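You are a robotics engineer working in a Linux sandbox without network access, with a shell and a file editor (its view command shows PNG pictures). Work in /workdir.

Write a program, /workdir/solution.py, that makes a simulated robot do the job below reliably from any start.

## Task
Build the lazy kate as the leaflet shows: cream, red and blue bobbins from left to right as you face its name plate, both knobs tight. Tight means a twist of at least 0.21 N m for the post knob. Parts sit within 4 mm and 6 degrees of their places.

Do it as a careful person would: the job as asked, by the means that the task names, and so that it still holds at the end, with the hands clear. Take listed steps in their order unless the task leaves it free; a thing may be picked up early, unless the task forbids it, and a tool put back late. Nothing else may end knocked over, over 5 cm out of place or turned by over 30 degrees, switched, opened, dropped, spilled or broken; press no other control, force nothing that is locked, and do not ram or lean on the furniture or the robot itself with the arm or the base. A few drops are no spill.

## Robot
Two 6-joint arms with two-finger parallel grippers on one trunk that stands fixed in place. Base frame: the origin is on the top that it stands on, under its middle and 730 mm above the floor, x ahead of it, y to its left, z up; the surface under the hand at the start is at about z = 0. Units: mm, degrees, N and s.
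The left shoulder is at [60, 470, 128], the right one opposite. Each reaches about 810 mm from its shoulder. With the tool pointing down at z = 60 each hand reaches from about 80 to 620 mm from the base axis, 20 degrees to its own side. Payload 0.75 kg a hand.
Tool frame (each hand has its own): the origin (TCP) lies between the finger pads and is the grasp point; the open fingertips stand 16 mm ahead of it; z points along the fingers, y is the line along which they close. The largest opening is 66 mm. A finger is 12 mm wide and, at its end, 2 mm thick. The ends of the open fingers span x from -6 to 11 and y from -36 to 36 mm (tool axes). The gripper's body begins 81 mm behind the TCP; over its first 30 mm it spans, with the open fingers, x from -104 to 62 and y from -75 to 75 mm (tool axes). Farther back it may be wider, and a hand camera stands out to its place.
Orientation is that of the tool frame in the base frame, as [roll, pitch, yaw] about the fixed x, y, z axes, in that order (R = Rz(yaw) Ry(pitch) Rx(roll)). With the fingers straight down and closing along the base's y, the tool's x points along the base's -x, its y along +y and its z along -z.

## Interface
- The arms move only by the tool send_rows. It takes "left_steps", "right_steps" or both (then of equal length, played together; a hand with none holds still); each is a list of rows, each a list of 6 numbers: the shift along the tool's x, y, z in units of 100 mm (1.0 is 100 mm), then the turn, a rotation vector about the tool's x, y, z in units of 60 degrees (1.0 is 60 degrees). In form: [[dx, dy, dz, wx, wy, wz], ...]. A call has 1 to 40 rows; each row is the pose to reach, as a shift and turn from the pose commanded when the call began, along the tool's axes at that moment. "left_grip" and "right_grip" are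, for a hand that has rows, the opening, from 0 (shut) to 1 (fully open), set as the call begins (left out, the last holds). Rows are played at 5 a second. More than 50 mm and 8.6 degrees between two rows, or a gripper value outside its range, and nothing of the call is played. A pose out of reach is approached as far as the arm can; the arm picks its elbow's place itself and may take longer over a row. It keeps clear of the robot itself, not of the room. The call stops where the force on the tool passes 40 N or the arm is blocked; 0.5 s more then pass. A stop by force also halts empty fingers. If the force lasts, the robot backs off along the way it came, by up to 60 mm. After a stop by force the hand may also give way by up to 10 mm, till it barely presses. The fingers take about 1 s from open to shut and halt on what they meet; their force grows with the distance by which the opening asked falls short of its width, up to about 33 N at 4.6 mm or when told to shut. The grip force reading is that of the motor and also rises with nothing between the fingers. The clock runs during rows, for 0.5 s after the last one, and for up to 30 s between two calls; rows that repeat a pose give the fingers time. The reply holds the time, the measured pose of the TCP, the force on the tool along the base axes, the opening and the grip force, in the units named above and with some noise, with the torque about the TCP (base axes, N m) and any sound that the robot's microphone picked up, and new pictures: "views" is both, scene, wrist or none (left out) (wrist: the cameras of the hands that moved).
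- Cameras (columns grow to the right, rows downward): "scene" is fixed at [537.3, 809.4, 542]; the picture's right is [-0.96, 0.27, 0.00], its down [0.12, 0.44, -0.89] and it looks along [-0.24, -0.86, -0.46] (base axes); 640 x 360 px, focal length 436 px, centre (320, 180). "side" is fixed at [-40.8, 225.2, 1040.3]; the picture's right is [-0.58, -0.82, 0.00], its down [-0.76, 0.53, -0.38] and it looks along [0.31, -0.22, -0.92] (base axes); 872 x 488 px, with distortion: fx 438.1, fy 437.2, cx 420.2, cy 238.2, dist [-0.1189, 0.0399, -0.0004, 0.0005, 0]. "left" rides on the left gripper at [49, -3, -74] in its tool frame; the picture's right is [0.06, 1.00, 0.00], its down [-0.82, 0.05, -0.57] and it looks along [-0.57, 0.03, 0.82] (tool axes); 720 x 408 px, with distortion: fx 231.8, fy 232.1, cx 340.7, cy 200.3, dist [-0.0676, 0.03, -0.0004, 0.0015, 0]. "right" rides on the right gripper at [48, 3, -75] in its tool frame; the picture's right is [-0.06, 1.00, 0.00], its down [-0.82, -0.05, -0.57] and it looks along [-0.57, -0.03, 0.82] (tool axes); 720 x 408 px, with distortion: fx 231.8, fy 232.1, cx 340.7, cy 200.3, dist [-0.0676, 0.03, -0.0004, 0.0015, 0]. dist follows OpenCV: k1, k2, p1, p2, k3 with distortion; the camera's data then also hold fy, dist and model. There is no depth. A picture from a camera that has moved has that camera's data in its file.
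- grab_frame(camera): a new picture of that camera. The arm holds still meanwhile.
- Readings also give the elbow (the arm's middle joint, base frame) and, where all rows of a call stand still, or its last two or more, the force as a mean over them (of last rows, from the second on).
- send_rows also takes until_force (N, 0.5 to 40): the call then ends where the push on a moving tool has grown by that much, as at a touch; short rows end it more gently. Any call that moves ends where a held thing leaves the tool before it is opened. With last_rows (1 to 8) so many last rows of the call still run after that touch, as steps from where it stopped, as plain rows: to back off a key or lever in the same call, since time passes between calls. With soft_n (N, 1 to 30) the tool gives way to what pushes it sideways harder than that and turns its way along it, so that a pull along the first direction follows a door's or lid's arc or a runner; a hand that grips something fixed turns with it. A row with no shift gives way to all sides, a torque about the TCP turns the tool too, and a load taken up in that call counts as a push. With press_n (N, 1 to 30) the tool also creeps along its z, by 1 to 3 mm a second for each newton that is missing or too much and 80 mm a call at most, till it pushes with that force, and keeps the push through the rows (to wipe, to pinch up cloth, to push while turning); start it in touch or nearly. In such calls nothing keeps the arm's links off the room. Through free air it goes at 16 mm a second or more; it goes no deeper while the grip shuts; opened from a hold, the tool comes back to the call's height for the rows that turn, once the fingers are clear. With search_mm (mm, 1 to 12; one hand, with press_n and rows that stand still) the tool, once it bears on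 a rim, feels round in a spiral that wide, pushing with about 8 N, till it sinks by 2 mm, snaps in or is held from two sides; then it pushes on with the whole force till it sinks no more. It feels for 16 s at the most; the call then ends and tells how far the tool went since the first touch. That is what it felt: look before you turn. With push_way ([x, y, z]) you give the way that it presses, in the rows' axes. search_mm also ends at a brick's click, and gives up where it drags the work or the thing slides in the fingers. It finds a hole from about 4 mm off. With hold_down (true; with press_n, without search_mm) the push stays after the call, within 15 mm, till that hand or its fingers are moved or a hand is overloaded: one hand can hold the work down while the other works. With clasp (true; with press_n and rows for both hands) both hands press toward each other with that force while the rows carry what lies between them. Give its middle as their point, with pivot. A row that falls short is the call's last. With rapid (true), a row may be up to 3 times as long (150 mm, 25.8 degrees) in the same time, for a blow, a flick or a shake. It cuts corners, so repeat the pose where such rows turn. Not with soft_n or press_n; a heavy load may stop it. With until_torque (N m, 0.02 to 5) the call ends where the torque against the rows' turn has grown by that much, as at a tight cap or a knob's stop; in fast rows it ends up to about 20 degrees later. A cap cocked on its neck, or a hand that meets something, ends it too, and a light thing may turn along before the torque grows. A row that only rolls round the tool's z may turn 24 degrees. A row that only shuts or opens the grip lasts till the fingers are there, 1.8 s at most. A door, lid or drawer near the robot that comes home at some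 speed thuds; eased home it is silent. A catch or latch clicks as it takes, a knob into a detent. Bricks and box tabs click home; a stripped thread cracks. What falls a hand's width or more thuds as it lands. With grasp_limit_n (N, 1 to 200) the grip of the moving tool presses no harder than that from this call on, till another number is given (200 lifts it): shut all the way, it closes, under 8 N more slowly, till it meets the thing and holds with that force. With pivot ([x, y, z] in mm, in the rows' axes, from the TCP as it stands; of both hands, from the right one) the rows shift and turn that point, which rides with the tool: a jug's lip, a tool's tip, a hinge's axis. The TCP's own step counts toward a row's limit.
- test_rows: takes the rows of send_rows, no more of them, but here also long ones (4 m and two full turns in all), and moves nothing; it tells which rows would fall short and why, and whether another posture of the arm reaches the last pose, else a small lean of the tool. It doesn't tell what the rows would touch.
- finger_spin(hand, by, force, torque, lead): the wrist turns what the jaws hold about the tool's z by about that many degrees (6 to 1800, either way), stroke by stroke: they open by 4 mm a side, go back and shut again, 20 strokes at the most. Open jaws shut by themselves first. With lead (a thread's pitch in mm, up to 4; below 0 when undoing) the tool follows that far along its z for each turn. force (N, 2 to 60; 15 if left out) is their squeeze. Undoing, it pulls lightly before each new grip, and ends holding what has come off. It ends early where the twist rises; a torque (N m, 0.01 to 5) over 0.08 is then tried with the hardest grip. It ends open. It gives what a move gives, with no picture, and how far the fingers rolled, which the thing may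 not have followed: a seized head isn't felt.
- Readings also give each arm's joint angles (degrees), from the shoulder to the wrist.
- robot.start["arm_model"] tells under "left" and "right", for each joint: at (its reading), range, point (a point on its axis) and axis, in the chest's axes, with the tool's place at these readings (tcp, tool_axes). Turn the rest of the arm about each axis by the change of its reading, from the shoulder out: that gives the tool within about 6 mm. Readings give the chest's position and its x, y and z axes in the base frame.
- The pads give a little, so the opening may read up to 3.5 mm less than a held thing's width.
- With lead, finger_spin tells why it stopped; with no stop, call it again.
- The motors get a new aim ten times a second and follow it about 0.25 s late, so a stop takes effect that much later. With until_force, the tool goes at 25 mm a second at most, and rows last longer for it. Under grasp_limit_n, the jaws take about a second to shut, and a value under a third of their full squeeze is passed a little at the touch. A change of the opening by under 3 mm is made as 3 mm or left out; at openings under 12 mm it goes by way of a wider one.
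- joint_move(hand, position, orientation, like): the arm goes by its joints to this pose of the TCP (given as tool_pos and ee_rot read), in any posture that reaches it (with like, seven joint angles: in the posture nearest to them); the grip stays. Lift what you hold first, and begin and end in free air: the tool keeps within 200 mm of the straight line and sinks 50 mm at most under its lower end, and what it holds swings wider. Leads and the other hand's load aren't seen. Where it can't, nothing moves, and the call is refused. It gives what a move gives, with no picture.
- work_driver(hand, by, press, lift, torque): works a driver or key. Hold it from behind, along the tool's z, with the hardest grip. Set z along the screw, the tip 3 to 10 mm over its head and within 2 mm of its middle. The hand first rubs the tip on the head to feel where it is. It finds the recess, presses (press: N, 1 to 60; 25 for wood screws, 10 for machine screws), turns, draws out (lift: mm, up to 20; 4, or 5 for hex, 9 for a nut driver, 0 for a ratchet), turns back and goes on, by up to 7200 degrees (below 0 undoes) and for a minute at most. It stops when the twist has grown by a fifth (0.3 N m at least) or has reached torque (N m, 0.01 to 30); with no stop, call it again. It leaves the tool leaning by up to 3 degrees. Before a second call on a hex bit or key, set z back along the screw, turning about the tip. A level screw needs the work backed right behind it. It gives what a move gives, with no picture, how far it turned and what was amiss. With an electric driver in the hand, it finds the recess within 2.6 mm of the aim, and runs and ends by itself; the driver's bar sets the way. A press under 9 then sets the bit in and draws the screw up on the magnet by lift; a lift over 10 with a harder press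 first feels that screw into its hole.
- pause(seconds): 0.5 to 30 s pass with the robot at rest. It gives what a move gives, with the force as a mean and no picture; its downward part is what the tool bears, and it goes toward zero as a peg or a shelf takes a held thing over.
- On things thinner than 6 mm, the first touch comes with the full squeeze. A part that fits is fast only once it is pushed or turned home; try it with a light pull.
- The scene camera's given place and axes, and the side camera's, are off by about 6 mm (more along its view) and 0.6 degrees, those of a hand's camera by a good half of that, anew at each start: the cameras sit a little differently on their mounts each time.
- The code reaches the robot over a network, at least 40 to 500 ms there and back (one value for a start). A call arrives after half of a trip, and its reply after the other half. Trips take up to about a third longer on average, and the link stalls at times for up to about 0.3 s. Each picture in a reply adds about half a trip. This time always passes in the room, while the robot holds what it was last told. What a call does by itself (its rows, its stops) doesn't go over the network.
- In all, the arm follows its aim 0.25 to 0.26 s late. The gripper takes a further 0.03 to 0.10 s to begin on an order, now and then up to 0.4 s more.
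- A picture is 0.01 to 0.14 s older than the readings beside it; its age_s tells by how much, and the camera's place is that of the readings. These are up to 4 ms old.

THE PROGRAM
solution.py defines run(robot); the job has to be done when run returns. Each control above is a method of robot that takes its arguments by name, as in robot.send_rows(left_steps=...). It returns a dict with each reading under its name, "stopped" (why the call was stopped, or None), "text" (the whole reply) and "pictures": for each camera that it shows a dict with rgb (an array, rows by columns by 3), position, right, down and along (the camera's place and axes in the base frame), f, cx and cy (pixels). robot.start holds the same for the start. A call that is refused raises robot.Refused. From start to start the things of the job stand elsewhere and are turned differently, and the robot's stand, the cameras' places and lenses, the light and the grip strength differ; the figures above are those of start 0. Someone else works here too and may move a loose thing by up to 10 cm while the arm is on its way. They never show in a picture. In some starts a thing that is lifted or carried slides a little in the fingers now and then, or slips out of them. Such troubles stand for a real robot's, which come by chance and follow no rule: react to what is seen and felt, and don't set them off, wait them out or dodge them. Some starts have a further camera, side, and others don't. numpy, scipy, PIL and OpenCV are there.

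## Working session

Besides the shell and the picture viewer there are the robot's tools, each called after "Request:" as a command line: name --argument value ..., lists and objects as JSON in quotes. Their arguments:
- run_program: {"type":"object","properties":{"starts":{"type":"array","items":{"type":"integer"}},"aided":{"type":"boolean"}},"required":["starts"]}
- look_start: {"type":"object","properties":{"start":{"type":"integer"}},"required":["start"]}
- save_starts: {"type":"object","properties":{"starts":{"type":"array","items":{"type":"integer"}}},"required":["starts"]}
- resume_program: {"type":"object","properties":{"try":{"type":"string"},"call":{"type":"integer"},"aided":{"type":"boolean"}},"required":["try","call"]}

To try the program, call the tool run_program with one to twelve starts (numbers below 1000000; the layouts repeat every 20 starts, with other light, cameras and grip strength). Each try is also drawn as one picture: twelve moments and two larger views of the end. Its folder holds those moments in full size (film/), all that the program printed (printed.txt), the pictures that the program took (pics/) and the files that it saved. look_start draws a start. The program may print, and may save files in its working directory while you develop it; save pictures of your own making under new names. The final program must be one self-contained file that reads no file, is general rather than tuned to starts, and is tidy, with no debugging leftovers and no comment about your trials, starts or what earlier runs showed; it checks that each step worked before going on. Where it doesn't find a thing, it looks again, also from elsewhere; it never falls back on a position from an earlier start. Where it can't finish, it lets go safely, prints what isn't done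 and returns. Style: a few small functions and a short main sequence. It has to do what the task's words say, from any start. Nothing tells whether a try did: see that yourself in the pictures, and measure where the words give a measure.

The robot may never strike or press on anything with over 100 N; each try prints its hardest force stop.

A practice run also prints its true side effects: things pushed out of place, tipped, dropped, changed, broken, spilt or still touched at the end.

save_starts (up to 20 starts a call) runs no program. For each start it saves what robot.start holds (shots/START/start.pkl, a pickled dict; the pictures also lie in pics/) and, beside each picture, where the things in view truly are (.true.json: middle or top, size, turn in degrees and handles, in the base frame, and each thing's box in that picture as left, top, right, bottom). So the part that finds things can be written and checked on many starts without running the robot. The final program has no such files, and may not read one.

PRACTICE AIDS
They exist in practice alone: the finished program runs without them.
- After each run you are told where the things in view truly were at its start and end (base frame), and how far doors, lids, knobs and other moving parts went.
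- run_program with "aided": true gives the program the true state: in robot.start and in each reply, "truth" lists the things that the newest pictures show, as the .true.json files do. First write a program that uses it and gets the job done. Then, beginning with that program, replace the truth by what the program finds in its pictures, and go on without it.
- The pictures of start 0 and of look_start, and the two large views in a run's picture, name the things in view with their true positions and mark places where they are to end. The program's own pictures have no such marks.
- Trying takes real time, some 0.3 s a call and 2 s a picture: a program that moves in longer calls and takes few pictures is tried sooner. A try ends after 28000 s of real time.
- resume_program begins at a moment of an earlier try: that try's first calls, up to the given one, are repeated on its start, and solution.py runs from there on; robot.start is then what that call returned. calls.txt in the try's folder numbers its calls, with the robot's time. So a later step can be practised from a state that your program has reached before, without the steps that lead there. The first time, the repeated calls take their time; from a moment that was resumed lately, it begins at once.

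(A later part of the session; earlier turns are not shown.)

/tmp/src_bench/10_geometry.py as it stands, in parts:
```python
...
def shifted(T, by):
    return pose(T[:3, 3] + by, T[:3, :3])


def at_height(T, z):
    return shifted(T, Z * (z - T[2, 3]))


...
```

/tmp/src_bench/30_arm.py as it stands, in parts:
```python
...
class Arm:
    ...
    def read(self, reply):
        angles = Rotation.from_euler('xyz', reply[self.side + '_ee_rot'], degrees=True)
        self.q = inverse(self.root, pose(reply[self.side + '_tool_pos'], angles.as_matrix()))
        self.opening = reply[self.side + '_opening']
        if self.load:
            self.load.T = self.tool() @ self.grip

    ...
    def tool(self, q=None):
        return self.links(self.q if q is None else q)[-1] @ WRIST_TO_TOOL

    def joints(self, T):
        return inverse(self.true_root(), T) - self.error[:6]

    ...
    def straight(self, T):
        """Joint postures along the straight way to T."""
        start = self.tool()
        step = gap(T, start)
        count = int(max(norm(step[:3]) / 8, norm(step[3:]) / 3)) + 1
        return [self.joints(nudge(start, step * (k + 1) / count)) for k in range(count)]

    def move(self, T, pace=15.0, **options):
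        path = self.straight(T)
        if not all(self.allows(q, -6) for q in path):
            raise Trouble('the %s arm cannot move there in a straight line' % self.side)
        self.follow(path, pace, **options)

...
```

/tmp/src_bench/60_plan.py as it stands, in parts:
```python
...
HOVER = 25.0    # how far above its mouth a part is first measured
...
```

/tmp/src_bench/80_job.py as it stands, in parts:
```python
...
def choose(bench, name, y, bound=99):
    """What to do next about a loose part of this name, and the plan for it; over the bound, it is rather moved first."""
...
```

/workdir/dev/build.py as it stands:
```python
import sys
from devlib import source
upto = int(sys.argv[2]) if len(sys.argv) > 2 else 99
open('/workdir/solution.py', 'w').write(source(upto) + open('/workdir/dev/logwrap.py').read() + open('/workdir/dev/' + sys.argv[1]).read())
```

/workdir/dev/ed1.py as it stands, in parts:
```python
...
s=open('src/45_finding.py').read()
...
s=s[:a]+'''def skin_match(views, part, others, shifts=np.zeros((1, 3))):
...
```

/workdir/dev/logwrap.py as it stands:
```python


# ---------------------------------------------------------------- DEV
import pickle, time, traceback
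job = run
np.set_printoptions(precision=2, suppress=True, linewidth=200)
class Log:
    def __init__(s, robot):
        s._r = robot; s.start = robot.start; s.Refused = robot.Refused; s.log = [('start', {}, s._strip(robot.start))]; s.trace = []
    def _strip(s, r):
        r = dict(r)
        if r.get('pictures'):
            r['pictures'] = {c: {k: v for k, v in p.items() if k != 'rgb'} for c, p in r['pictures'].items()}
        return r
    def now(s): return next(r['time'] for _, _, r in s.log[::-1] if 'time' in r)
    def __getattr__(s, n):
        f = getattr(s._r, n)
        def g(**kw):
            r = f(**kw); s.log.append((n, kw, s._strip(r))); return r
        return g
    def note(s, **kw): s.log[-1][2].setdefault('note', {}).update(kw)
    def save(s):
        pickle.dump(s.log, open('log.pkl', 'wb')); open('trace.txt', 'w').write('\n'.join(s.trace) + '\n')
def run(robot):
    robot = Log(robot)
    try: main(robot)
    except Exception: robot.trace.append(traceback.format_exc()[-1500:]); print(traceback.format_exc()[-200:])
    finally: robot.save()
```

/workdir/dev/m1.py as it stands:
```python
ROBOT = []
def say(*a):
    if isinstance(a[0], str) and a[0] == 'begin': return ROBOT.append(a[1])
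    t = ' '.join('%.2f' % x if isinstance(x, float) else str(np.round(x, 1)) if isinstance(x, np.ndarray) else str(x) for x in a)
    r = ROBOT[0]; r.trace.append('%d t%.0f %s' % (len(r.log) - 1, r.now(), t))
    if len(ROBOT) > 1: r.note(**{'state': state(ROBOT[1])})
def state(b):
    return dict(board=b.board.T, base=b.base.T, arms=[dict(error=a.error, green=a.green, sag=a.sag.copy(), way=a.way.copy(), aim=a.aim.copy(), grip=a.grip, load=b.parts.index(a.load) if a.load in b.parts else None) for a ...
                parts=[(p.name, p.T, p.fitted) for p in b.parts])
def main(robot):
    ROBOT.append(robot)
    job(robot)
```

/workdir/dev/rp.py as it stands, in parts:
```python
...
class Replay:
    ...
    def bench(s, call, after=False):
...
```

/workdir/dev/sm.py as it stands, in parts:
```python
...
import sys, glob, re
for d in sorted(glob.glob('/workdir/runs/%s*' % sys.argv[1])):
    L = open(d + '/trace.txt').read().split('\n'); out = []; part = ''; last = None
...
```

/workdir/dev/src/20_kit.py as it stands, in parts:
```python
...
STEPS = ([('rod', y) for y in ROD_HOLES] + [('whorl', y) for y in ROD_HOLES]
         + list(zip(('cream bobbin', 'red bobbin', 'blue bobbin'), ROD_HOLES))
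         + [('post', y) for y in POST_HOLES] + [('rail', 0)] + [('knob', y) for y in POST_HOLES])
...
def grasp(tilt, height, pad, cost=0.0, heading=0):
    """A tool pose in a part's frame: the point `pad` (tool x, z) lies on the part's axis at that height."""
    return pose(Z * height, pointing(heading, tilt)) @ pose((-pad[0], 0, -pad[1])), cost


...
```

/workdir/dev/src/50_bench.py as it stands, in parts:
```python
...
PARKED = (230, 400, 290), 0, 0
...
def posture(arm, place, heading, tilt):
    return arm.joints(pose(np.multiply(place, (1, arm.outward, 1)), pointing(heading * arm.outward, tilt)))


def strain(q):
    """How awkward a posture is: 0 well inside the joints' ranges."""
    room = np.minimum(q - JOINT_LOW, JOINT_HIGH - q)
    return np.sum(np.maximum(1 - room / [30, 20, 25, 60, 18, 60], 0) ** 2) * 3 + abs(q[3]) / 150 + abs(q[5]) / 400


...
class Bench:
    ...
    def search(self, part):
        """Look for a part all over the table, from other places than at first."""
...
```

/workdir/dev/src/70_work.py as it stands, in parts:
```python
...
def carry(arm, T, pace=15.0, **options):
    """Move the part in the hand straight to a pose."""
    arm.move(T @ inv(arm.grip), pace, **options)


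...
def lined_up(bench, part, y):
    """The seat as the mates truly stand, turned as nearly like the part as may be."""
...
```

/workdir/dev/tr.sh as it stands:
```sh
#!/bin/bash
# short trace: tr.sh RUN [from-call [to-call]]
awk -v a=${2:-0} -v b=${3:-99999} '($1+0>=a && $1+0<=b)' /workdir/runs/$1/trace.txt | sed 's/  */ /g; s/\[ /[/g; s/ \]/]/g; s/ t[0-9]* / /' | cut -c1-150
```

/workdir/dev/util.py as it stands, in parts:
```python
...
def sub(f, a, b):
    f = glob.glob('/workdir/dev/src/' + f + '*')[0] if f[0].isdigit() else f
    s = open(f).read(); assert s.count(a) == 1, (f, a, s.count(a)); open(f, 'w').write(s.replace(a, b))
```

```bash
cd /workdir/dev; python3 sm.py 025_start1[45][3-9] 2>&1 | cut -c1-700; ./tr.sh 025_start156 | tail -42
```

```text
143 | 186 whorl:nogrip | tighten x2
Traceback (most recent call last):
  File "/workdir/dev/sm.py", line 4, in <module>
    L = open(d + '/trace.txt').read().split('\n'); out = []; part = ''; last = None
        ~~~~^^^^^^^^^^^^^^^^^^
FileNotFoundError: [Errno 2] No such file or directory: '/workdir/runs/025_start144/trace.txt'
36 found red bobbin 0.75 [403.6 310.2 55.] 1.00
43 closer cream bobbin 0.56 [267.4 391.7 54.6] 1.00
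43 found cream bobbin 0.58 [267.4 391.7 54.6] 1.00
48 closer blue bobbin 0.65 [392.9 500.5 54.8] 1.00
48 found blue bobbin 0.63 [392.9 500.5 54.8] 1.00
48 found rail 0.83 [437.3 69.8 21.8] 1.00
48 found whorl 0.85 [495. -177.9 13.5] 1.00
48 found whorl 0.99 [223.4 132.8 13.] 1.00
48 found whorl 0.84 [335.4 -386.1 9.3] 0.97
48 found knob 0.77 [253.7 -281. 17.2] 1.00
48 found knob 0.69 [178.4 351.6 17.8] 1.00
51 plate [154.4 119.6 132.7] [-29.8 -31.6] [45.1 -48.8] 57 59
51 PLAN rail pick_up left 0.53 [437.3 69.8 21.8] [312.3 70.2 159.5]
51 PLAN rod pick_up right 0.18 [401.4 -275.7 85.7] [312.5 142.2 93.]
53 confirm rod 0.67 83 [-0.1 0.2 -0.8 0.5 0.4 -0.]
57 grip [0.6 -0.2 -0.8] [0.6 -0.2 -0.8] 6.70
64 watch [106.8 139.3 166.5] -72.39
65 measure 0.78 1 [1.2 2.2 2.5 1.6 -0.3 0.1] base [-0. -0.2 0.] 0.97
71 measure 0.74 1 [-0.6 0.8 0.3 1.3 -0.2 -0.] base [-0.1 -0.1 0.] 0.97
77 measure 0.77 1 [0.3 0.3 -1.1 0.9 -0.4 0.] base [-0. -0.1 -0.] 0.98
83 measure 0.74 1 [0.2 1.8 1.2 2.7 -0.6 -0.] base [-0. -0.1 -0.] 0.98
83 TROUBLE the right arm cannot move there in a straight line
83 TROUBLE the right arm cannot move there in a straight line
83 TROUBLE the right arm cannot move there in a straight line
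83 TROUBLE the right arm cannot move there in a straight line
83 TROUBLE the right arm cannot move there in a straight line
83 TROUBLE the right arm cannot move there in a straight line
83 TROUBLE the right arm cannot move there in a straight line
83 TROUBLE the right arm cannot move there in a straight line
83 TROUBLE the right arm cannot move there in a straight line
83 TROUBLE the right arm cannot move there in a straight line
83 TROUBLE the right arm cannot move there in a straight line
83 TROUBLE the right arm cannot move there in a straight line
83 TROUBLE the right arm cannot move there in a straight line
83 TROUBLE the right arm cannot move there in a straight line
83 TROUBLE the right arm cannot move there in a straight line
83 TROUBLE the right arm cannot move there in a straight line
83 TROUBLE the right arm cannot move there in a straight line
83 TROUBLE the right arm cannot move there in a straight line
83 TROUBLE the right arm cannot move there in a straight line
83 LOST the rod could not be fitted
86 measure 0.85 1 [-0.1 -1.9 0.6 -1.4 0.6 0.] base [0.2 0.2 -0.] 0.79
```

```bash
cd /workdir/dev; export OMP_NUM_THREADS=1; sed -i "s|^for d in sorted(glob.glob('/workdir/runs/%s\*' % sys.argv\[1\])):|for d in sorted(f[:-10] for f in glob.glob('/workdir/runs/%s*/trace.txt' % sys.argv[1])):|" sm.py; python3 sm.py 025 | cut -c1-600; cat > t54.py <<'E'
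from rp import *
R=Replay('025_start156')
for i in range(57,88):
    n,kw,r=R.L[i]
    if n=='send_rows' and 'right_steps' in kw:
        a=R.bench(i,True).arms[1] if i<86 else R.bench(i).arms[1]; a.read(r)
        print(i,len(kw['right_steps']),a.q.round(1),a.tool()[:3,3].round(1),r['stopped'])
b=R.bench(83); a=b.arms[1]; p=a.load
print(a.error.round(1), p.T.round(2), a.grip.round(2), a.aim.round(1), a.sag.round(1))
for T in (at_height(lined_up(b,p,72),p.entry+4), at_height(p.T,p.entry+HOVER)):
    print([q.round(1) for q in a.straight(T@inv(a.grip))])
E
python3 t54.py
```

```text
143 | 186 whorl:nogrip | tighten x2
146 | 49 rail:restage | tighten x2
149 | 40 rail:draw_nearer; 58 rail:restage; 64 rail:slip; 260 whorl:nogrip; 283 whorl:slip; 284 whorl:right arm cannot move there in a straight line; 508 rail:slip; 509 rail:right arm cannot move there in a straight line; 555 rail:rail does not go into its place; 749 knob:restage | tighten x3
153 | 561 knob:restage; 577 knob:right arm cannot move there in a straight line; 589 knob:conf0.50; 600 knob:knob does not go into its place; 611 knob:restage; 631 knob:restage; 634 knob:conf0.51; 650 knob:restage | tighten x2
154 | 611 knob:restage | tighten x5
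156 | 83 rod:right arm cannot move there in a straight line; 83 rod:rod could not be fitted | tighten x0
157 | 46 rail:draw_nearer; 457 knob:restage; 464 knob:left arm was stopped: stopped in row 1 (left hand): force on tool pass; 481 knob:restage | tighten x3
158 | 42 cream:closer0.10; 555 knob:restage | tighten x3
57 3 [ 32.2  -9.6 125.2  -6.4  30.9  13.9] [ 401.5 -274.3  140.7] None
58 11 [ 32.2 -12.9 120.   -6.   39.5  13.2] [ 400.1 -275.5  182.5] None
59 17 [67.7 46.9 29.2  1.8 71.  -0.9] [309.3 142.9 195.1] None
66 6 [67.1 46.9 31.   2.5 69.7 -1.6] [314.1 141.6 185. ] None
67 2 [67.2 46.8 31.3  2.7 68.9 -1.5] [313.4 143.6 185.8] None
68 2 [67.3 46.7 34.2  2.5 67.6 -1.6] [312.8 141.8 168.6] None
69 2 [67.4 46.8 32.7  2.3 68.7 -1.6] [312.2 142.2 176.5] None
72 6 [67.4 49.5 27.7  2.1 72.5 -0.9] [311.9 142.7 172.5] None
73 5 [67.4 50.4 24.4  2.2 74.6 -1.3] [311.7 142.9 180.9] None
74 2 [67.4 48.8 30.2  2.1 70.9 -1.4] [312.2 141.9 166.2] None
75 2 [67.4 49.2 28.3  1.7 72.2 -1. ] [313.1 141.5 172.5] None
78 5 [67.5 53.6 17.5  1.4 78.5 -0.1] [313.6 143.5 184. ] None
79 2 [67.3 51.3 25.2  1.8 75.3 -0.7] [312.7 139.5 164.7] None
80 2 [67.4 53.9 16.2  1.9 79.5 -0.5] [311.9 143.1 187.2] None
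81 2 [67.4 51.1 24.2  2.  74.9 -0.6] [312.  142.8 173.7] None
84 7 [67.4 38.8 24.4  2.1 75.2 -0.8] [300.5 119.6 312.4] None
85 13 [72.9  9.  92.4 -0.9 48.1  4.3] [213.6  10.1 185. ] None
87 7 [73.1 10.  98.3 -0.5 39.8  4.1] [211.8  10.  150.5] None
[-1.   0.6 -0.1  2.8 -1.3 -7.5  0.8 -2.9  0.8  0.2 -0.5 -0.7  3.1  4.1  0.  -0.3  0.6] [[  0.27  -0.96  -0.01 311.85]
 [  0.96   0.27  -0.05 143.93]
 [  0.05   0.01   1.   120.89]
 [  0.     0.     0.     1.  ]] [[-0.88 -0.   -0.47 26.51]
 [ 0.    1.   -0.    0.37]
 [ 0.47 -0.   -0.88 45.73]
 [ 0.    0.    0.    1.  ]] [67.5 49.5 24.5  2.1 74.7 -0.5] [-0.  -0.9  0.   0.2 -0.2  0. ]
[array([67.6, 57.1, 11.4,  1.1, 84.4,  0.1])]
[array([67.4, 53.6, 17.9,  1.9, 78.8, -0.3]), array([67.4, 56.1, 11.4,  1.9, 82.7,  0.1]), array([67.4, 55.4, 11.4,  1.9, 83.3,  0.1])]
```

```bash
cd /workdir/dev; ./tr.sh 025_start153 555 700 | grep -v "regrip\|stroke"; echo; ./tr.sh 025_start157 455 500; echo;  ./tr.sh 025_start154 600 820 | grep "tighten\|pushed\|seated"; for r in 143 146 149 153 157 158; do ./tr.sh 025_start$r | grep "tighten\|pushed"; done
```

```text
555 tighten [9. 15. 22. 22. 21. 28. 31. 29.9 32.9 31.] 1.03 26.70 [-0.4 -1.7 -0.1] [4.7 -0.2 12.5]
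556 pushed [3.8 -3.3 12.4]
560 seated 0.76 [0.5 1.9 -1.1 -0.3 0.1 0.] [array([-0.6, 3.1])]
561 PLAN knob restage right 2.93 [131.4 -109.6 10.] [202.9 -101.9 22.5]
565 confirm knob 0.68 67 [0.2 0.1 0.3 0.4 -0.8 1.]
569 grip [-0.1 1. -0.2] [-0.1 1. -0.2] 25.10
577 measure 0.53 11 [6. -0.6 -0.9 -6.4 -0.8 179.8] base [-0.4 1.6 -0.1] 0.94
577 TROUBLE the right arm cannot move there in a straight line
580 measure 0.64 11 [0.8 -4.3 -4.9 -12.5 -7.1 -0.] base [0.3 0. 0.] 0.96
587 PLAN knob pick_up right 0.12 [202.9 -161.9 18.] [303.1 -114.4 175.5]
589 confirm knob 0.50 63 [-2.5 3. -0.2 -0.9 -0.5 -0.3]
592 grip [0.3 -0.7 -0.1] [0.3 -0.7 -0.1] 26.30
597 watch [199.7 62.3 291.7] -117.53
598 measure 0.64 11 [0.1 1.2 1.3 -88.3 -156.2 -2.] base [-0.2 0.3 -0.] 0.80
600 TROUBLE the knob does not go into its place
604 measure 0.69 1 [-1.1 0.4 0. 0. 0.1 -0.] base [0.3 -0. 0.] 0.99
611 PLAN knob restage right 3.47 [203. -41.9 18.3] [203. -41.9 22.5]
615 confirm knob 0.68 73 [1.1 0.5 0.4 -0.4 0.8 -0.3]
618 grip [-0.1 -0.5 -0.6] [-0.1 -0.5 -0.6] 26.50
623 measure 0.55 11 [0.7 0.7 -1. 0.2 -0.1 0.2] base [-0.4 0.1 -0.] 0.87
631 PLAN knob restage right 2.54 [203. -41.9 22.5] [202.9 -101.9 22.5]
634 confirm knob 0.51 62 [-0.7 -0.8 0. -0.4 0.1 -0.2]
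639 grip [0.7 -0.4 -2.2] [0.7 -0.4 -2.2] 25.80
643 measure 0.64 11 [-1.8 -0. -0.3 0. 1.3 0.2] base [0.7 -0.2 -0.1] 0.95
650 PLAN knob restage right 1.62 [202.9 -101.9 22.5] [202.9 -101.9 18.]
652 confirm knob 0.75 54 [0.9 2.9 0.2 -0.2 1.7 -0.]
655 grip [-0.1 -0. -0.2] [-0.1 -0. -0.2] 25.10
659 measure 0.76 1 [1.9 -0.5 -1.4 -0.5 -1.5 -0.] base [-0.8 0.2 0.] 0.96
666 PLAN knob pick_up right 0.25 [202.9 -101.9 18.] [302.5 -114. 175.5]
669 confirm knob 0.68 62 [-0.3 0. -0.4 -0.3 0.4 -0.4]
673 grip [0.4 -0.6 -0.4] [0.4 -0.6 -0.4] 26.60
678 watch [198.5 63.4 290.9] -117.27
679 measure 0.71 1 [-0.8 -0.7 -0.1 -2.1 1.2 0.] base [0.1 0.4 0.] 0.92
683 measure 0.73 1 [-0.8 -0.3 0.7 -0.7 0.4 0.] base [0. -0.5 0.1] 0.73
684 on stud [-0.1 -0.4 7.3]
686 started [4.8 2.1 7.3]

457 PLAN knob restage left 2.14 [146.7 300.2 9.3] [269.6 321.9 18.]
459 confirm knob 0.66 61 [-0.3 -0.1 0.1 -0.4 -0.5 -0.2]
464 TROUBLE the left arm was stopped: stopped in row 1 (left hand): the force on the tool passed its limit at 40 N (the readings are from after the st
481 found knob 0.73 [148.2 303.8 9.2] 1.00
481 PLAN knob restage left 2.13 [148.2 303.8 9.2] [269.6 321.9 18.]
483 confirm knob 0.71 58 [-0.2 -0.1 0. -0.1 -0.4 0.1]
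486 grip [0.5 -0.5 -2.5] [0.5 -0.5 -2.5] 26.60
489 measure 0.77 1 [-0.4 0.9 -3.5 0.5 0.9 0.] base [0. 0. 0.] 0.00
495 PLAN knob pick_up left 0.04 [269.6 321.9 18.] [300.4 154.7 175.5]
497 confirm knob 0.71 62 [0.1 0. -0.3 -1.9 1.5 -0.1]

605 tighten [14. 19.1 21. 20.1 20.1 21.1 20.1 16. 18.1 13. 14. 5.1 0.1 -5. 5. 20.1 32.1 30.1] 2.96 25.20 [-1.7 -0.2 0.4] [2.1 -1.2 12.9]
606 pushed [2. -1.7 12.7]
610 seated 0.73 [0.3 0.7 -0.5 0.1 0.2 0.] [array([0.5, 1.1])]
719 tighten [10. 11. 8. 14. 11. 8. 8. -9. -4. 5. 12. 13. 17. 18.9 15. 21. 18. 22. 21.9] 4.00 25.20 [3.7 -0.9 -0.3] [5.4 -0.4 10.9]
757 tighten [7. 4. -7. -1. 12. 21. 26. 30. 29. 29. 28. 35. 29. 30. 30. 29. 26. 27. 17.9 22.9 24. 21. 24.] 4.00 26.10 [3. 0.4 0.1] [5. -2.5 10.7]
789 tighten [19. 23. 21. 20. 17.1 13. 15.1 4.1 -2. 1. 9. 18. 26. 27.9 26. 31. 27. 28. 29. 27.] 4.00 25.50 [3.4 0.9 0.1] [6.2 -1.2 11.4]
804 tighten [32. 34.] 4.00 26.10 [-0.3 0.5 0.2] [4.9 -0.6 13.1]
805 pushed [1.4 4.9 12.5]
809 seated 0.75 [-0.7 0. -0.6 -0.3 0.1 0.] [array([-1. , 0.6])]
563 tighten [8. 16.9 19.9 21. 25. 25. 28.9 34. 33.9] 3.04 24.80 [1.4 -1.3 0.3] [5.7 -1.5 14.1]
564 pushed [6. -2.5 13.9]
687 tighten [11. -5. 4.1 15.1 16.1 16.1 15. 15. 25.1 19. 22. 23. 26. 27. 32. 32.1] 2.96 24.80 [2.2 -0.6 0.1] [5.5 -0.7 12.4]
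688 pushed [4.3 4.5 12.3]
682 tighten [6. 11. 19. 17. 21. 25. 30.1 36.] 4.00 26.50 [0.2 -1.2 0.] [5.6 -1. 12.9]
683 pushed [5.9 -2.5 13.]
784 tighten [7.1 11. 14.9 15.9 16. 14. 14. 4.9 7. 5. 20. 22.9 21.9 24.9 21.9 27. 31.9 35.1] 4.00 25.10 [2.6 -0. -1.1] [4.4 -1.4 10.5]
785 pushed [3.9 4.1 10.3]
743 tighten [19. 29. 26. 24. 26. 25. 23. 21. 21. 23. 19. 11. 8. -5.1 7. 23. 27. 31. 35.] 4.00 25.00 [-1. -2.4 0.1] [5.3 -1.1 14.2]
744 pushed [3.2 -4.4 14.]
879 tighten [11.9 13. 16. 25. 19. 26. 25. 24. 30.1 28. 32. 29. 28. 33. 25. 28. 24. 21. 18. 14. 12. -9. -5.] 4.06 25.30 [0.6 -0.3 3.2] [3.6 -3.1 13.6]
898 tighten [6.9 2. -2. 18.9 31. 38.] 4.06 25.00 [-0.2 -0.4 0.2] [3.4 -1.2 8.6]
899 pushed [1.3 2.4 6.1]
555 tighten [9. 15. 22. 22. 21. 28. 31. 29.9 32.9 31.] 1.03 26.70 [-0.4 -1.7 -0.1] [4.7 -0.2 12.5]
556 pushed [3.8 -3.3 12.4]
751 tighten [17. 17. 17. 25. 24. 28. 28. 34. 31.] 2.03 26.70 [1.1 0.1 0.] [4.7 -0.6 12.3]
752 pushed [1.5 4.7 12.]
575 tighten [9. 19. 29. 26. 27. 36.1 35.1] 2.99 24.80 [-0.2 -0.5 -0.1] [4.8 -0.4 13.9]
576 pushed [5. -2.7 13.9]
679 tighten [9.9 10. 12. 17. 19.9 20. 24.1 20.1 25.1 25. 29. 28. 27. 25. 30. 27. 28. 18. 21. 18. 15. 12.9 -6.] 4.00 25.70 [3. 0.2 -0.2] [5.3 -2.2 11.5
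704 tighten [14. 14. 6. -14. 0. 17. 26. 29. 33. 40.] 4.00 24.80 [1.4 1.2 -0.1] [5.6 -1.9 12.9]
705 pushed [2. 5.9 12.8]
549 tighten [14. 14. 19. 23. 25. 26. 25. 30. 34. 33.] 3.03 25.00 [-1. -0.5 0.8] [3.1 -0.9 12.3]
550 pushed [3. -2.7 11.4]
671 tighten [7. 13. 14. 12. 6. 6. 3. 13. 16. 21.1 21.1 23.1 25.1 29.1] 4.00 25.00 [2. -1.1 2.7] [4.2 -1.4 14.7]
691 tighten [27. 25. 29. 27. 27. 34. 35.] 4.00 25.40 [1.3 -0.3 -0.3] [5. -0.1 9.7]
692 pushed [2.2 3.6 7.]
```

```bash
cd /workdir/dev; ./tr.sh 025_start149 40 90; echo ...; ./tr.sh 025_start149 252 310;  echo ...; ./tr.sh 025_start149 500 620; ./tr.sh 025_start143 178 210
```

```text
40 plate [153.5 66.1 133.8] [-12.1 -32.6] [45.2 -47.9] 57 55
40 PLAN rail draw_nearer right 0 [466.2 -10.2 19.2] [464.4 -9.9 36.6]
42 confirm rail 0.91 389 [0.1 -0.4 -0.2 -0.1 -0.4 0.]
44 press [1.2 -0.9 -2.9 -0.2 -0.3 0.1]
45 pulled [5.5 -5.2 -4.1 -0.3 -0.4 0.]
58 found rail 0.92 [447.7 -12.2 20.8] 0.86
58 PLAN rail restage left 6.88 [447.7 -12.2 20.8] [392.9 198.7 16.]
60 confirm rail 0.90 249 [0.1 -0.2 0. -0.1 -0.1 -0.]
63 grip [-0.8 -1.5 1.9] [-0.8 -1.5 1.9] 28.50
64 TROUBLE the left arm was stopped: stopped in row 10 (left hand): the held thing left the tool; the commanded pose is now the measured one
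77 found rail 0.93 [448.4 -10.8 20.7] 0.88
77 PLAN rail pick_up right 2.60 [448.4 -10.8 20.7] [307.5 19.1 159.5]
77 PLAN rod pick_up right 0.09 [397. -326.3 85.9] [307.7 91.1 93.]
79 confirm rod 0.76 94 [0.2 -0.2 -0.4 0.4 0.3 0.3]
83 grip [1.3 0.3 1.] [1.3 0.3 1.] 6.70
89 watch [130.6 188.6 166.8] -88.89
90 measure 0.75 1 [1.2 1.5 -0.4 1.1 0.2 0.1] base [0.5 -0. 0.] 0.94
...
252 seated 0.78 [-0.6 0.6 1. -0. -0.3 -0.] [array([3.3, 2.3])]
255 PLAN whorl pick_up right 2.22 [452.3 -314.8 13.6] [307.7 -53.5 97.]
257 confirm whorl 0.85 80 [-0. -0.1 -0. 0.1 -1.4 -0.5]
260 grip [0.5 1. -0.7] [0.5 1. -0.7] 0.00
260 TROUBLE the whorl is not in the right hand
273 found whorl 0.75 [429.4 -262.2 14.1] 1.00
273 PLAN whorl pick_up right 3.40 [429.4 -262.2 14.1] [307.7 -53.5 97.]
275 confirm whorl 0.87 79 [-0.2 -0. -0.2 0.6 -0.5 0.7]
281 grip [-3.2 0.5 -2.7] [-0.8 1.4 -1.1] 34.90
283 TROUBLE the right arm was stopped: stopped in row 7 (right hand): the held thing left the tool; the commanded pose is now the measured one
284 TROUBLE the right arm cannot move there in a straight line
295 found whorl 0.78 [433.3 -260. 13.8] 1.00
295 PLAN whorl pick_up right 3.35 [433.3 -260. 13.8] [307.7 -53.5 97.]
297 confirm whorl 0.94 73 [-0.2 -0.3 0.1 0.7 -0.2 0.3]
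301 grip [-0.6 0.6 -1.6] [-0.6 0.6 -1.6] 34.60
308 watch [195.7 118.1 291.4] -58.46
309 measure 0.78 1 [0.7 0.8 -0.4 0.1 2.9 -0.2] base [-0.1 0. 0.] 0.97
...
500 confirm rail 0.94 194 [0.3 0. -0.4 0.1 -0.2 0.]
506 grip [0. -0.3 -4.] [0.1 -0.1 0.8] 25.60
508 TROUBLE the right arm was stopped: stopped in row 7 (right hand): the held thing left the tool; the commanded pose is now the measured one
509 TROUBLE the right arm cannot move there in a straight line
520 found rail 0.91 [470.5 -3. 15.6] 1.00
520 PLAN rail pick_up right 3.81 [470.5 -3. 15.6] [308.3 18.9 159.5]
522 confirm rail 0.64 196 [-0. -0.1 -0.2 0. -0.4 0.]
527 grip [-0.2 -0. -0.9] [-0.2 -0. -0.9] 25.30
535 watch [154.1 107. 234.8] 241.93
536 measure 0.88 1 [0.5 -0.7 3.5 0.2 1. -0.5] base [-0.2 0. 0.1] 0.99
541 measure 0.91 1 [0.8 0.9 -2.8 -0.1 -0.1 -0.1] base [0.1 -0. 0.1] 0.97
547 measure 0.86 1 [-0.2 -0.1 -0.1 -0.1 0.1 0.1] base [-0.2 0. 0.] 0.95
548 sink 181.50 [-0. -0.2 -0.5 0. -0.1 -0.2]
550 measure 0.89 1 [0.3 -0. -0.2 2.5 -0.3 -0.3] base [0. -0. -0.] 0.94
550 ends [186.6 175.]
555 TROUBLE the rail does not go into its place
559 measure 0.82 1 [-0.9 0.1 -0.8 0.1 -0.1 -0.] base [0. 0. 0.] 0.00
565 PLAN rail pick_up right 0.62 [469. -281.4 16.] [308.1 18.9 159.5]
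567 confirm rail 0.97 175 [-0.7 1.1 -0.8 0.2 0.9 0.1]
571 grip [1.9 -0.8 -0.7] [1.9 -0.8 -0.7] 25.30
577 watch [127.5 116.8 304.6] -117.46
578 measure 0.86 1 [1.5 -0.2 -0.2 -0.5 1. -0.5] base [0.1 -0. 0.] 0.90
582 measure 0.86 1 [-0.3 -0.3 -0.6 0.5 0. -0.4] base [-0.1 0.1 -0.] 0.95
586 measure 0.84 1 [-0. 0.3 0.9 0.1 0.3 0.2] base [-0.1 -0.2 -0.] 0.96
587 sink 181.50 [0. 0.4 3.2 -0.2 0.3 -0.]
588 sink 179.00 [0.1 0.3 1.9 -0.3 0.3 -0.]
590 measure 0.81 1 [-0.3 -0.1 -0.9 3.1 -0.4 -0.4] base [0.2 0.2 0.] 0.96
590 ends [186.5 173.4]
597 watch [434.7 143.7 232.6] 134.90
598 measure 0.89 1 [0.1 0.6 0.1 -0.1 -0.8 0.2] base [-0.2 -0.5 0.] 0.99
604 measure 0.86 1 [-0.3 -0.4 0.4 0.1 0.6 -0.1] base [-0.1 -0.2 0.] 0.97
605 sink 181.50 [-2. 0.2 5. 0.4 -0. 0.3]
606 sink 179.00 [-1.7 0.4 2.2 0.3 -0.1 0.3]
608 measure 0.86 1 [0. -0.3 -0.5 -2.8 -0.8 -0.1] base [-0.1 -0.1 -0.] 0.97
608 ends [174.9 186.4]
615 watch [123.8 115.9 303.] 241.02
616 measure 0.83 1 [-0. -0.6 1.4 0. 1.7 -0.2] base [0.2 0.4 0.1] 0.92
178 seated 0.75 [0.1 1. 0.6 -0.2 -0.2 -0.] [array([0.4, -0.7])]
181 PLAN whorl pick_up right 1.88 [276.5 -425.2 11.3] [306.2 20.8 67.]
183 confirm whorl 0.82 76 [-0.2 0.2 -0.2 0.7 -0.3 -0.5]
186 grip [0.8 -0.2 -0.4] [0.8 -0.2 -0.4] 0.00
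186 TROUBLE the whorl is not in the right hand
199 found whorl 0.78 [214.6 -476.2 3.5] 1.00
199 PLAN whorl pick_up right 1.98 [468.7 -358.8 13.6] [306.2 20.8 67.]
201 confirm whorl 0.82 70 [0.2 -0.1 -0.4 -0.4 -0. 0.8]
205 grip [1.2 -0. -0.4] [1.2 -0. -0.4] 34.00
210 watch [251.3 216.7 291.9] -73.70
```

```bash
cd /workdir/dev; export OMP_NUM_THREADS=1; cat > t55.py <<'E'
from rp import *
R=Replay('025_start157'); b=R.bench(459); a=b.arms[0]
for i in list(range(458,467))+list(range(483,488)):
    n,kw,r=R.L[i]
    if n=='send_rows' and 'left_steps' in kw:
        a.read(r); print(i,len(kw['left_steps']),kw.get('left_grip'),a.q.round(1),a.tool()[:3,3].round(1),a.tool()[:3,2].round(2),a.tool()[:3,1].round(2),r['left_ft_force'],r['left_opening'],(r['stopped'] or '')[:30], np.round(np.array(kw['left_steps'][-1][:3])*100,1))
print(b.board.T[:3,3])
E
python3 t55.py; python3 rp.py 025_start157 459 483
```

```text
458 11 0.6818181818181818 [-50.2   4.  123.1 -10.2  84.  -15.5] [169.8 285.5  77.2] [-0.48  0.29 -0.83] [ 0.53  0.85 -0.01] [-0.1, 0.7, 1.8] 45.0  [  66.8 -113.8  213.1]
460 8 None [-50.4   7.7 129.4 -11.3  73.4 -13.6] [158.5 293.5  31.8] [-0.48  0.28 -0.83] [ 0.52  0.85 -0.02] [0.2, 0.2, 1.1] 45.0  [-12.4   0.8  47.5]
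461 2 None [-50.6   8.1 129.5 -11.6  73.3 -13.1] [156.7 293.3  30. ] [-0.49  0.28 -0.83] [ 0.52  0.85 -0.02] [-0.3, 0.7, 1.1] 45.0  [ 0.7 -0.4  2. ]
462 6 None [-50.5   9.1 130.5 -11.9  71.2 -13.1] [155.1 294.9  21.2] [-0.49  0.27 -0.83] [ 0.52  0.85 -0.02] [4.3, -1.3, 18.4] 45.0  [-3.4  0.6 11.7]
463 2 None [-50.5   9.1 130.4 -11.8  71.2 -13.5] [155.2 294.8  21. ] [-0.49  0.27 -0.83] [ 0.51  0.86 -0.02] [4.2, -2.0, 26.6] 45.2  [-0.3  0.2  3. ]
464 5 0.0 [-50.1   9.4 130.7 -11.5  71.  -13.6] [156.  297.8  19.2] [-0.49  0.28 -0.83] [ 0.51  0.86 -0.01] [-0.4, 1.1, -0.8] 30.4 stopped in row 1 (left hand):  [ 0.  0. -0.]
465 2 0.6212121212121212 [-50.5   9.4 130.6 -11.9  71.2 -13.7] [154.1 296.   19.9] [-0.49  0.28 -0.83] [ 0.51  0.86 -0.01] [-3.1, -1.0, 0.5] 41.0  [0. 0. 0.]
466 10 None [-49.2   3.6 124.1 -10.8  84.  -15.3] [168.  290.1  76.7] [-0.5   0.28 -0.82] [ 0.51  0.86 -0.01] [0.2, -0.3, -2.2] 41.4  [ 18.7  -2.9 -60.8]
484 8 None [-50.1   8.4 129.4 -11.   74.3 -15. ] [157.6 297.8  30.8] [-0.49  0.29 -0.82] [0.5  0.86 0.01] [0.1, 0.1, 1.0] 45.0  [-11.1  -1.4  48.9]
485 6 None [-50.1   9.2 130.8 -11.3  71.5 -13.9] [155.3 299.7  20.7] [-0.49  0.28 -0.82] [ 0.51  0.86 -0.  ] [2.8, -0.4, 12.2] 45.0  [-5.   0.5 11.7]
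486 5 0.0 [-50.    9.3 131.  -11.3  71.1 -13.8] [155.7 299.8  19.3] [-0.49  0.28 -0.83] [ 0.51  0.86 -0.01] [1.2, 0.1, 6.8] 26.6  [0. 0. 0.]
487 11 None [-50.    2.8 128.8 -11.2  79.6 -15.3] [154.7 299.6  61.4] [-0.49  0.28 -0.83] [ 0.51  0.86 -0.01] [-0.3, -1.3, -3.0] 26.6  [ 23.7  -1.4 -43.4]
[330.8   22.13   0.  ]
```

View /tmp/a.png

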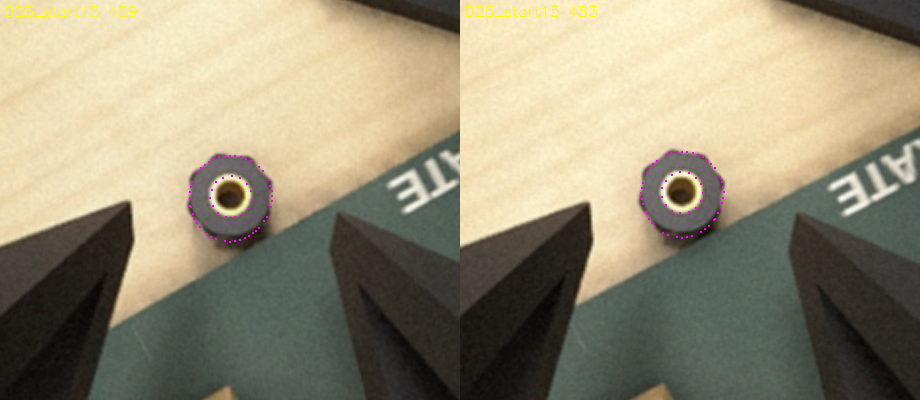

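```bash
cd /workdir/dev; export OMP_NUM_THREADS=1; cat > ed17.py <<'E'
from util import sub
sub('30', '''    def friction(self, q):
        """Half the angle by which each joint's aim can change before the joint follows."""
        lever = norm(self.tool(q)[:2, 3] - self.root[:2, 3])
        return np.array([0.1, 0.1 + lever / 1100, 0.3, 0.04, 0.04, 0.04])
''', '''    def lever(self, q=None):
        return norm(self.tool(q)[:2, 3] - self.root[:2, 3])

    def friction(self, q):
        """Half the angle by which each joint's aim can change before the joint follows."""
        return np.array([0.1, 0.1 + self.lever(q) / 1100, 0.3, 0.04, 0.04, 0.04])

    def give(self, newtons):
        """About how far the soft arm yields to a push from below."""
        return newtons * (self.lever() / 460) ** 2
''')
sub('70', "miss * min(1, 6 / norm(miss))", "miss * min(1, min(arm.give(8), 6) / norm(miss))")
sub('70', "shifted(tool, Z * -7)", "shifted(tool, -Z * (2 + arm.give(4)))")
sub('70', "arm.move(shifted(arm.tool(), Z * -8), 4, touching=True)     # the", "arm.move(shifted(arm.tool(), -Z * arm.give(8)), 4, touching=True)     # the")
sub('70', "* (part.name == 'knob'):", "* (part.name == 'knob' and len(views) > 1):")
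sub('60', "                found.append((cost + strain(q), T))", "                lifted = self.arm.joints(at_height(T, self.top) @ G)\n                found.append((cost + max(strain(q), strain(lifted)), T))")
sub('80', """            if at_seat:
                carry(arm, at_height(part.T, part.entry + HOVER), 7)
""", """            if at_seat:
                with suppress(Trouble):
                    carry(arm, at_height(part.T, part.entry + HOVER), 7)
""")
E
python3 ed17.py; cat > t56.py <<'E'
from rp import *
import time, re
for run in sys.argv[1:]:
    R=Replay(run); out=[]
    for l in open('/workdir/runs/%s/trace.txt'%run):
        if ' PLAN ' not in l: continue
        c=int(l.split()[0]); name=re.search('PLAN (.*?) (pick_up|restage|draw|look)',l); b=R.bench(c)
        n=name[1]; done=sum(p.name==n and p.fitted for p in b.parts); step=[s for s in STEPS if s[0]==n][done]
        for a in b.arms: a.load=None; a.q=posture(a,*PARKED); a.opening=66
        if name[2]!='pick_up': continue
        action,plan=choose(b,*step)
        old=re.search('pick_up (\w+) ([\d.]+)',l)
        q=plan.arm.joints(at_height(plan.leave.T,plan.part.entry+HOVER)@plan.grasp)
        out.append('%s %s%s>%s%.1f e%.0f t%.0f'%(n[:4],old[1][0],old[2][:-1],plan.arm.side[0],plan.cost,q[2],np.degrees(np.arccos(-plan.grasp[2,2]))))
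    print(run[9:],' | '.join(out),flush=True)
E
timeout 400 python3 t56.py 025_start156 025_start146 025_start149 020_start112
```

```text
156 rail l0.5>l0.5 e67 t10 | rod r0.1>r1.1 e61 t50
146 rail r1.0>r1.0 e51 t30 | rod r0.1>r1.1 e33 t35 | rod r0.1>r0.1 e68 t35 | rod r0.0>r0.1 e88 t35 | whor l1.7>l1.7 e103 t40 | whor r2.1>r2.5 e50 t40 | whor r2.3>r2.3 e60 t15 | crea l0.7>l0.7 e82 t15 | red  l0.8>l0.8 e65 t15 | blue l0.7>l1.3 e36 t15 | post l0.7>l0.8 e104 t15 | post r0.5>r0.6 e79 t15 | rail r1.0>r1.0 e51 t30 | knob l1.2>l1.2 e89 t0 | knob r0.0>r0.1 e56 t0
149 rail r2.6>r4.3 e32 t10 | rod r0.0>r0.1 e60 t35 | rod r0.1>r0.1 e82 t35 | rod r0.0>r0.1 e98 t35 | whor r1.9>r2.0 e49 t48 | whor r1.9>r2.0 e50 t30 | whor r2.2>r2.2 e75 t15 | whor r3.4>r3.5 e56 t20 | whor r3.3>r3.5 e56 t20 | crea l0.7>l0.7 e88 t30 | red  l0.8>l0.8 e48 t15 | blue l1.4>l1.5 e43 t30 | post l0.8>l0.8 e96 t15 | post r0.6>r0.7 e90 t15 | rail r2.6>r4.4 e32 t10 | rail r3.8>r4.6 e54 t20 | rail r0.6>r0.6 e54 t20 | knob l0.0>l0.1 e79 t0 | knob r0.4>r0.4 e72 t0
112 
/workdir/dev/t56.py:12: SyntaxWarning: invalid escape sequence '\w'
  old=re.search('pick_up (\w+) ([\d.]+)',l)
```

```bash
cd /workdir/dev; export OMP_NUM_THREADS=1; python3 -c "
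from util import sub
sub('50','[30, 20, 25, 60, 18, 60]','[30, 20, 32, 60, 18, 60]')"; timeout 400 python3 -W ignore t56.py 025_start146 025_start143 025_start153; python3 build.py m1.py
```

```text
146 rail r1.0>r1.3 e51 t30 | rod r0.1>r1.2 e63 t50 | rod r0.1>r0.1 e68 t35 | rod r0.0>r0.1 e88 t35 | whor l1.7>l1.7 e103 t40 | whor r2.1>r2.5 e50 t40 | whor r2.3>r2.4 e60 t15 | crea l0.7>l0.7 e82 t15 | red  l0.8>l0.8 e65 t15 | blue l0.7>l1.5 e66 t30 | post l0.7>l0.8 e104 t15 | post r0.5>r0.6 e79 t15 | rail r1.0>r1.3 e51 t30 | knob l1.2>l1.6 e89 t0 | knob r0.0>r0.1 e56 t0
143 rail r1.8>r1.8 e68 t30 | rod r0.2>r0.2 e59 t35 | rod r0.2>r0.2 e82 t35 | rod r0.1>r0.1 e98 t35 | whor l1.4>l1.5 e99 t30 | whor r1.8>r2.0 e57 t40 | whor r1.9>r2.0 e57 t40 | whor r4.7>r5.1 e56 t20 | crea l0.6>l0.7 e72 t15 | red  l0.8>l0.9 e49 t15 | blue l1.4>l1.5 e49 t30 | post l0.8>l0.8 e86 t0 | post r0.5>r0.6 e90 t15 | rail r1.8>r1.8 e68 t30 | knob l0.1>l0.4 e80 t0 | knob r0.0>r0.1 e71 t0
153 rail r0.3>r0.4 e54 t20 | rod r0.2>r0.2 e60 t35 | rod r0.1>r0.1 e82 t35 | rod r0.1>r0.1 e99 t35 | whor l1.7>l1.8 e95 t30 | whor r2.0>r2.0 e58 t40 | whor r2.0>r2.0 e92 t30 | crea l0.6>l0.7 e72 t15 | red  l0.7>l0.8 e49 t15 | blue l1.4>l1.5 e49 t30 | post l0.8>l0.8 e87 t0 | post r0.6>r0.6 e90 t15 | rail r0.4>r0.4 e54 t20 | knob l0.0>l0.2 e81 t0 | knob r0.1>r0.1 e72 t0 | knob r0.2>r0.2 e72 t0
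```

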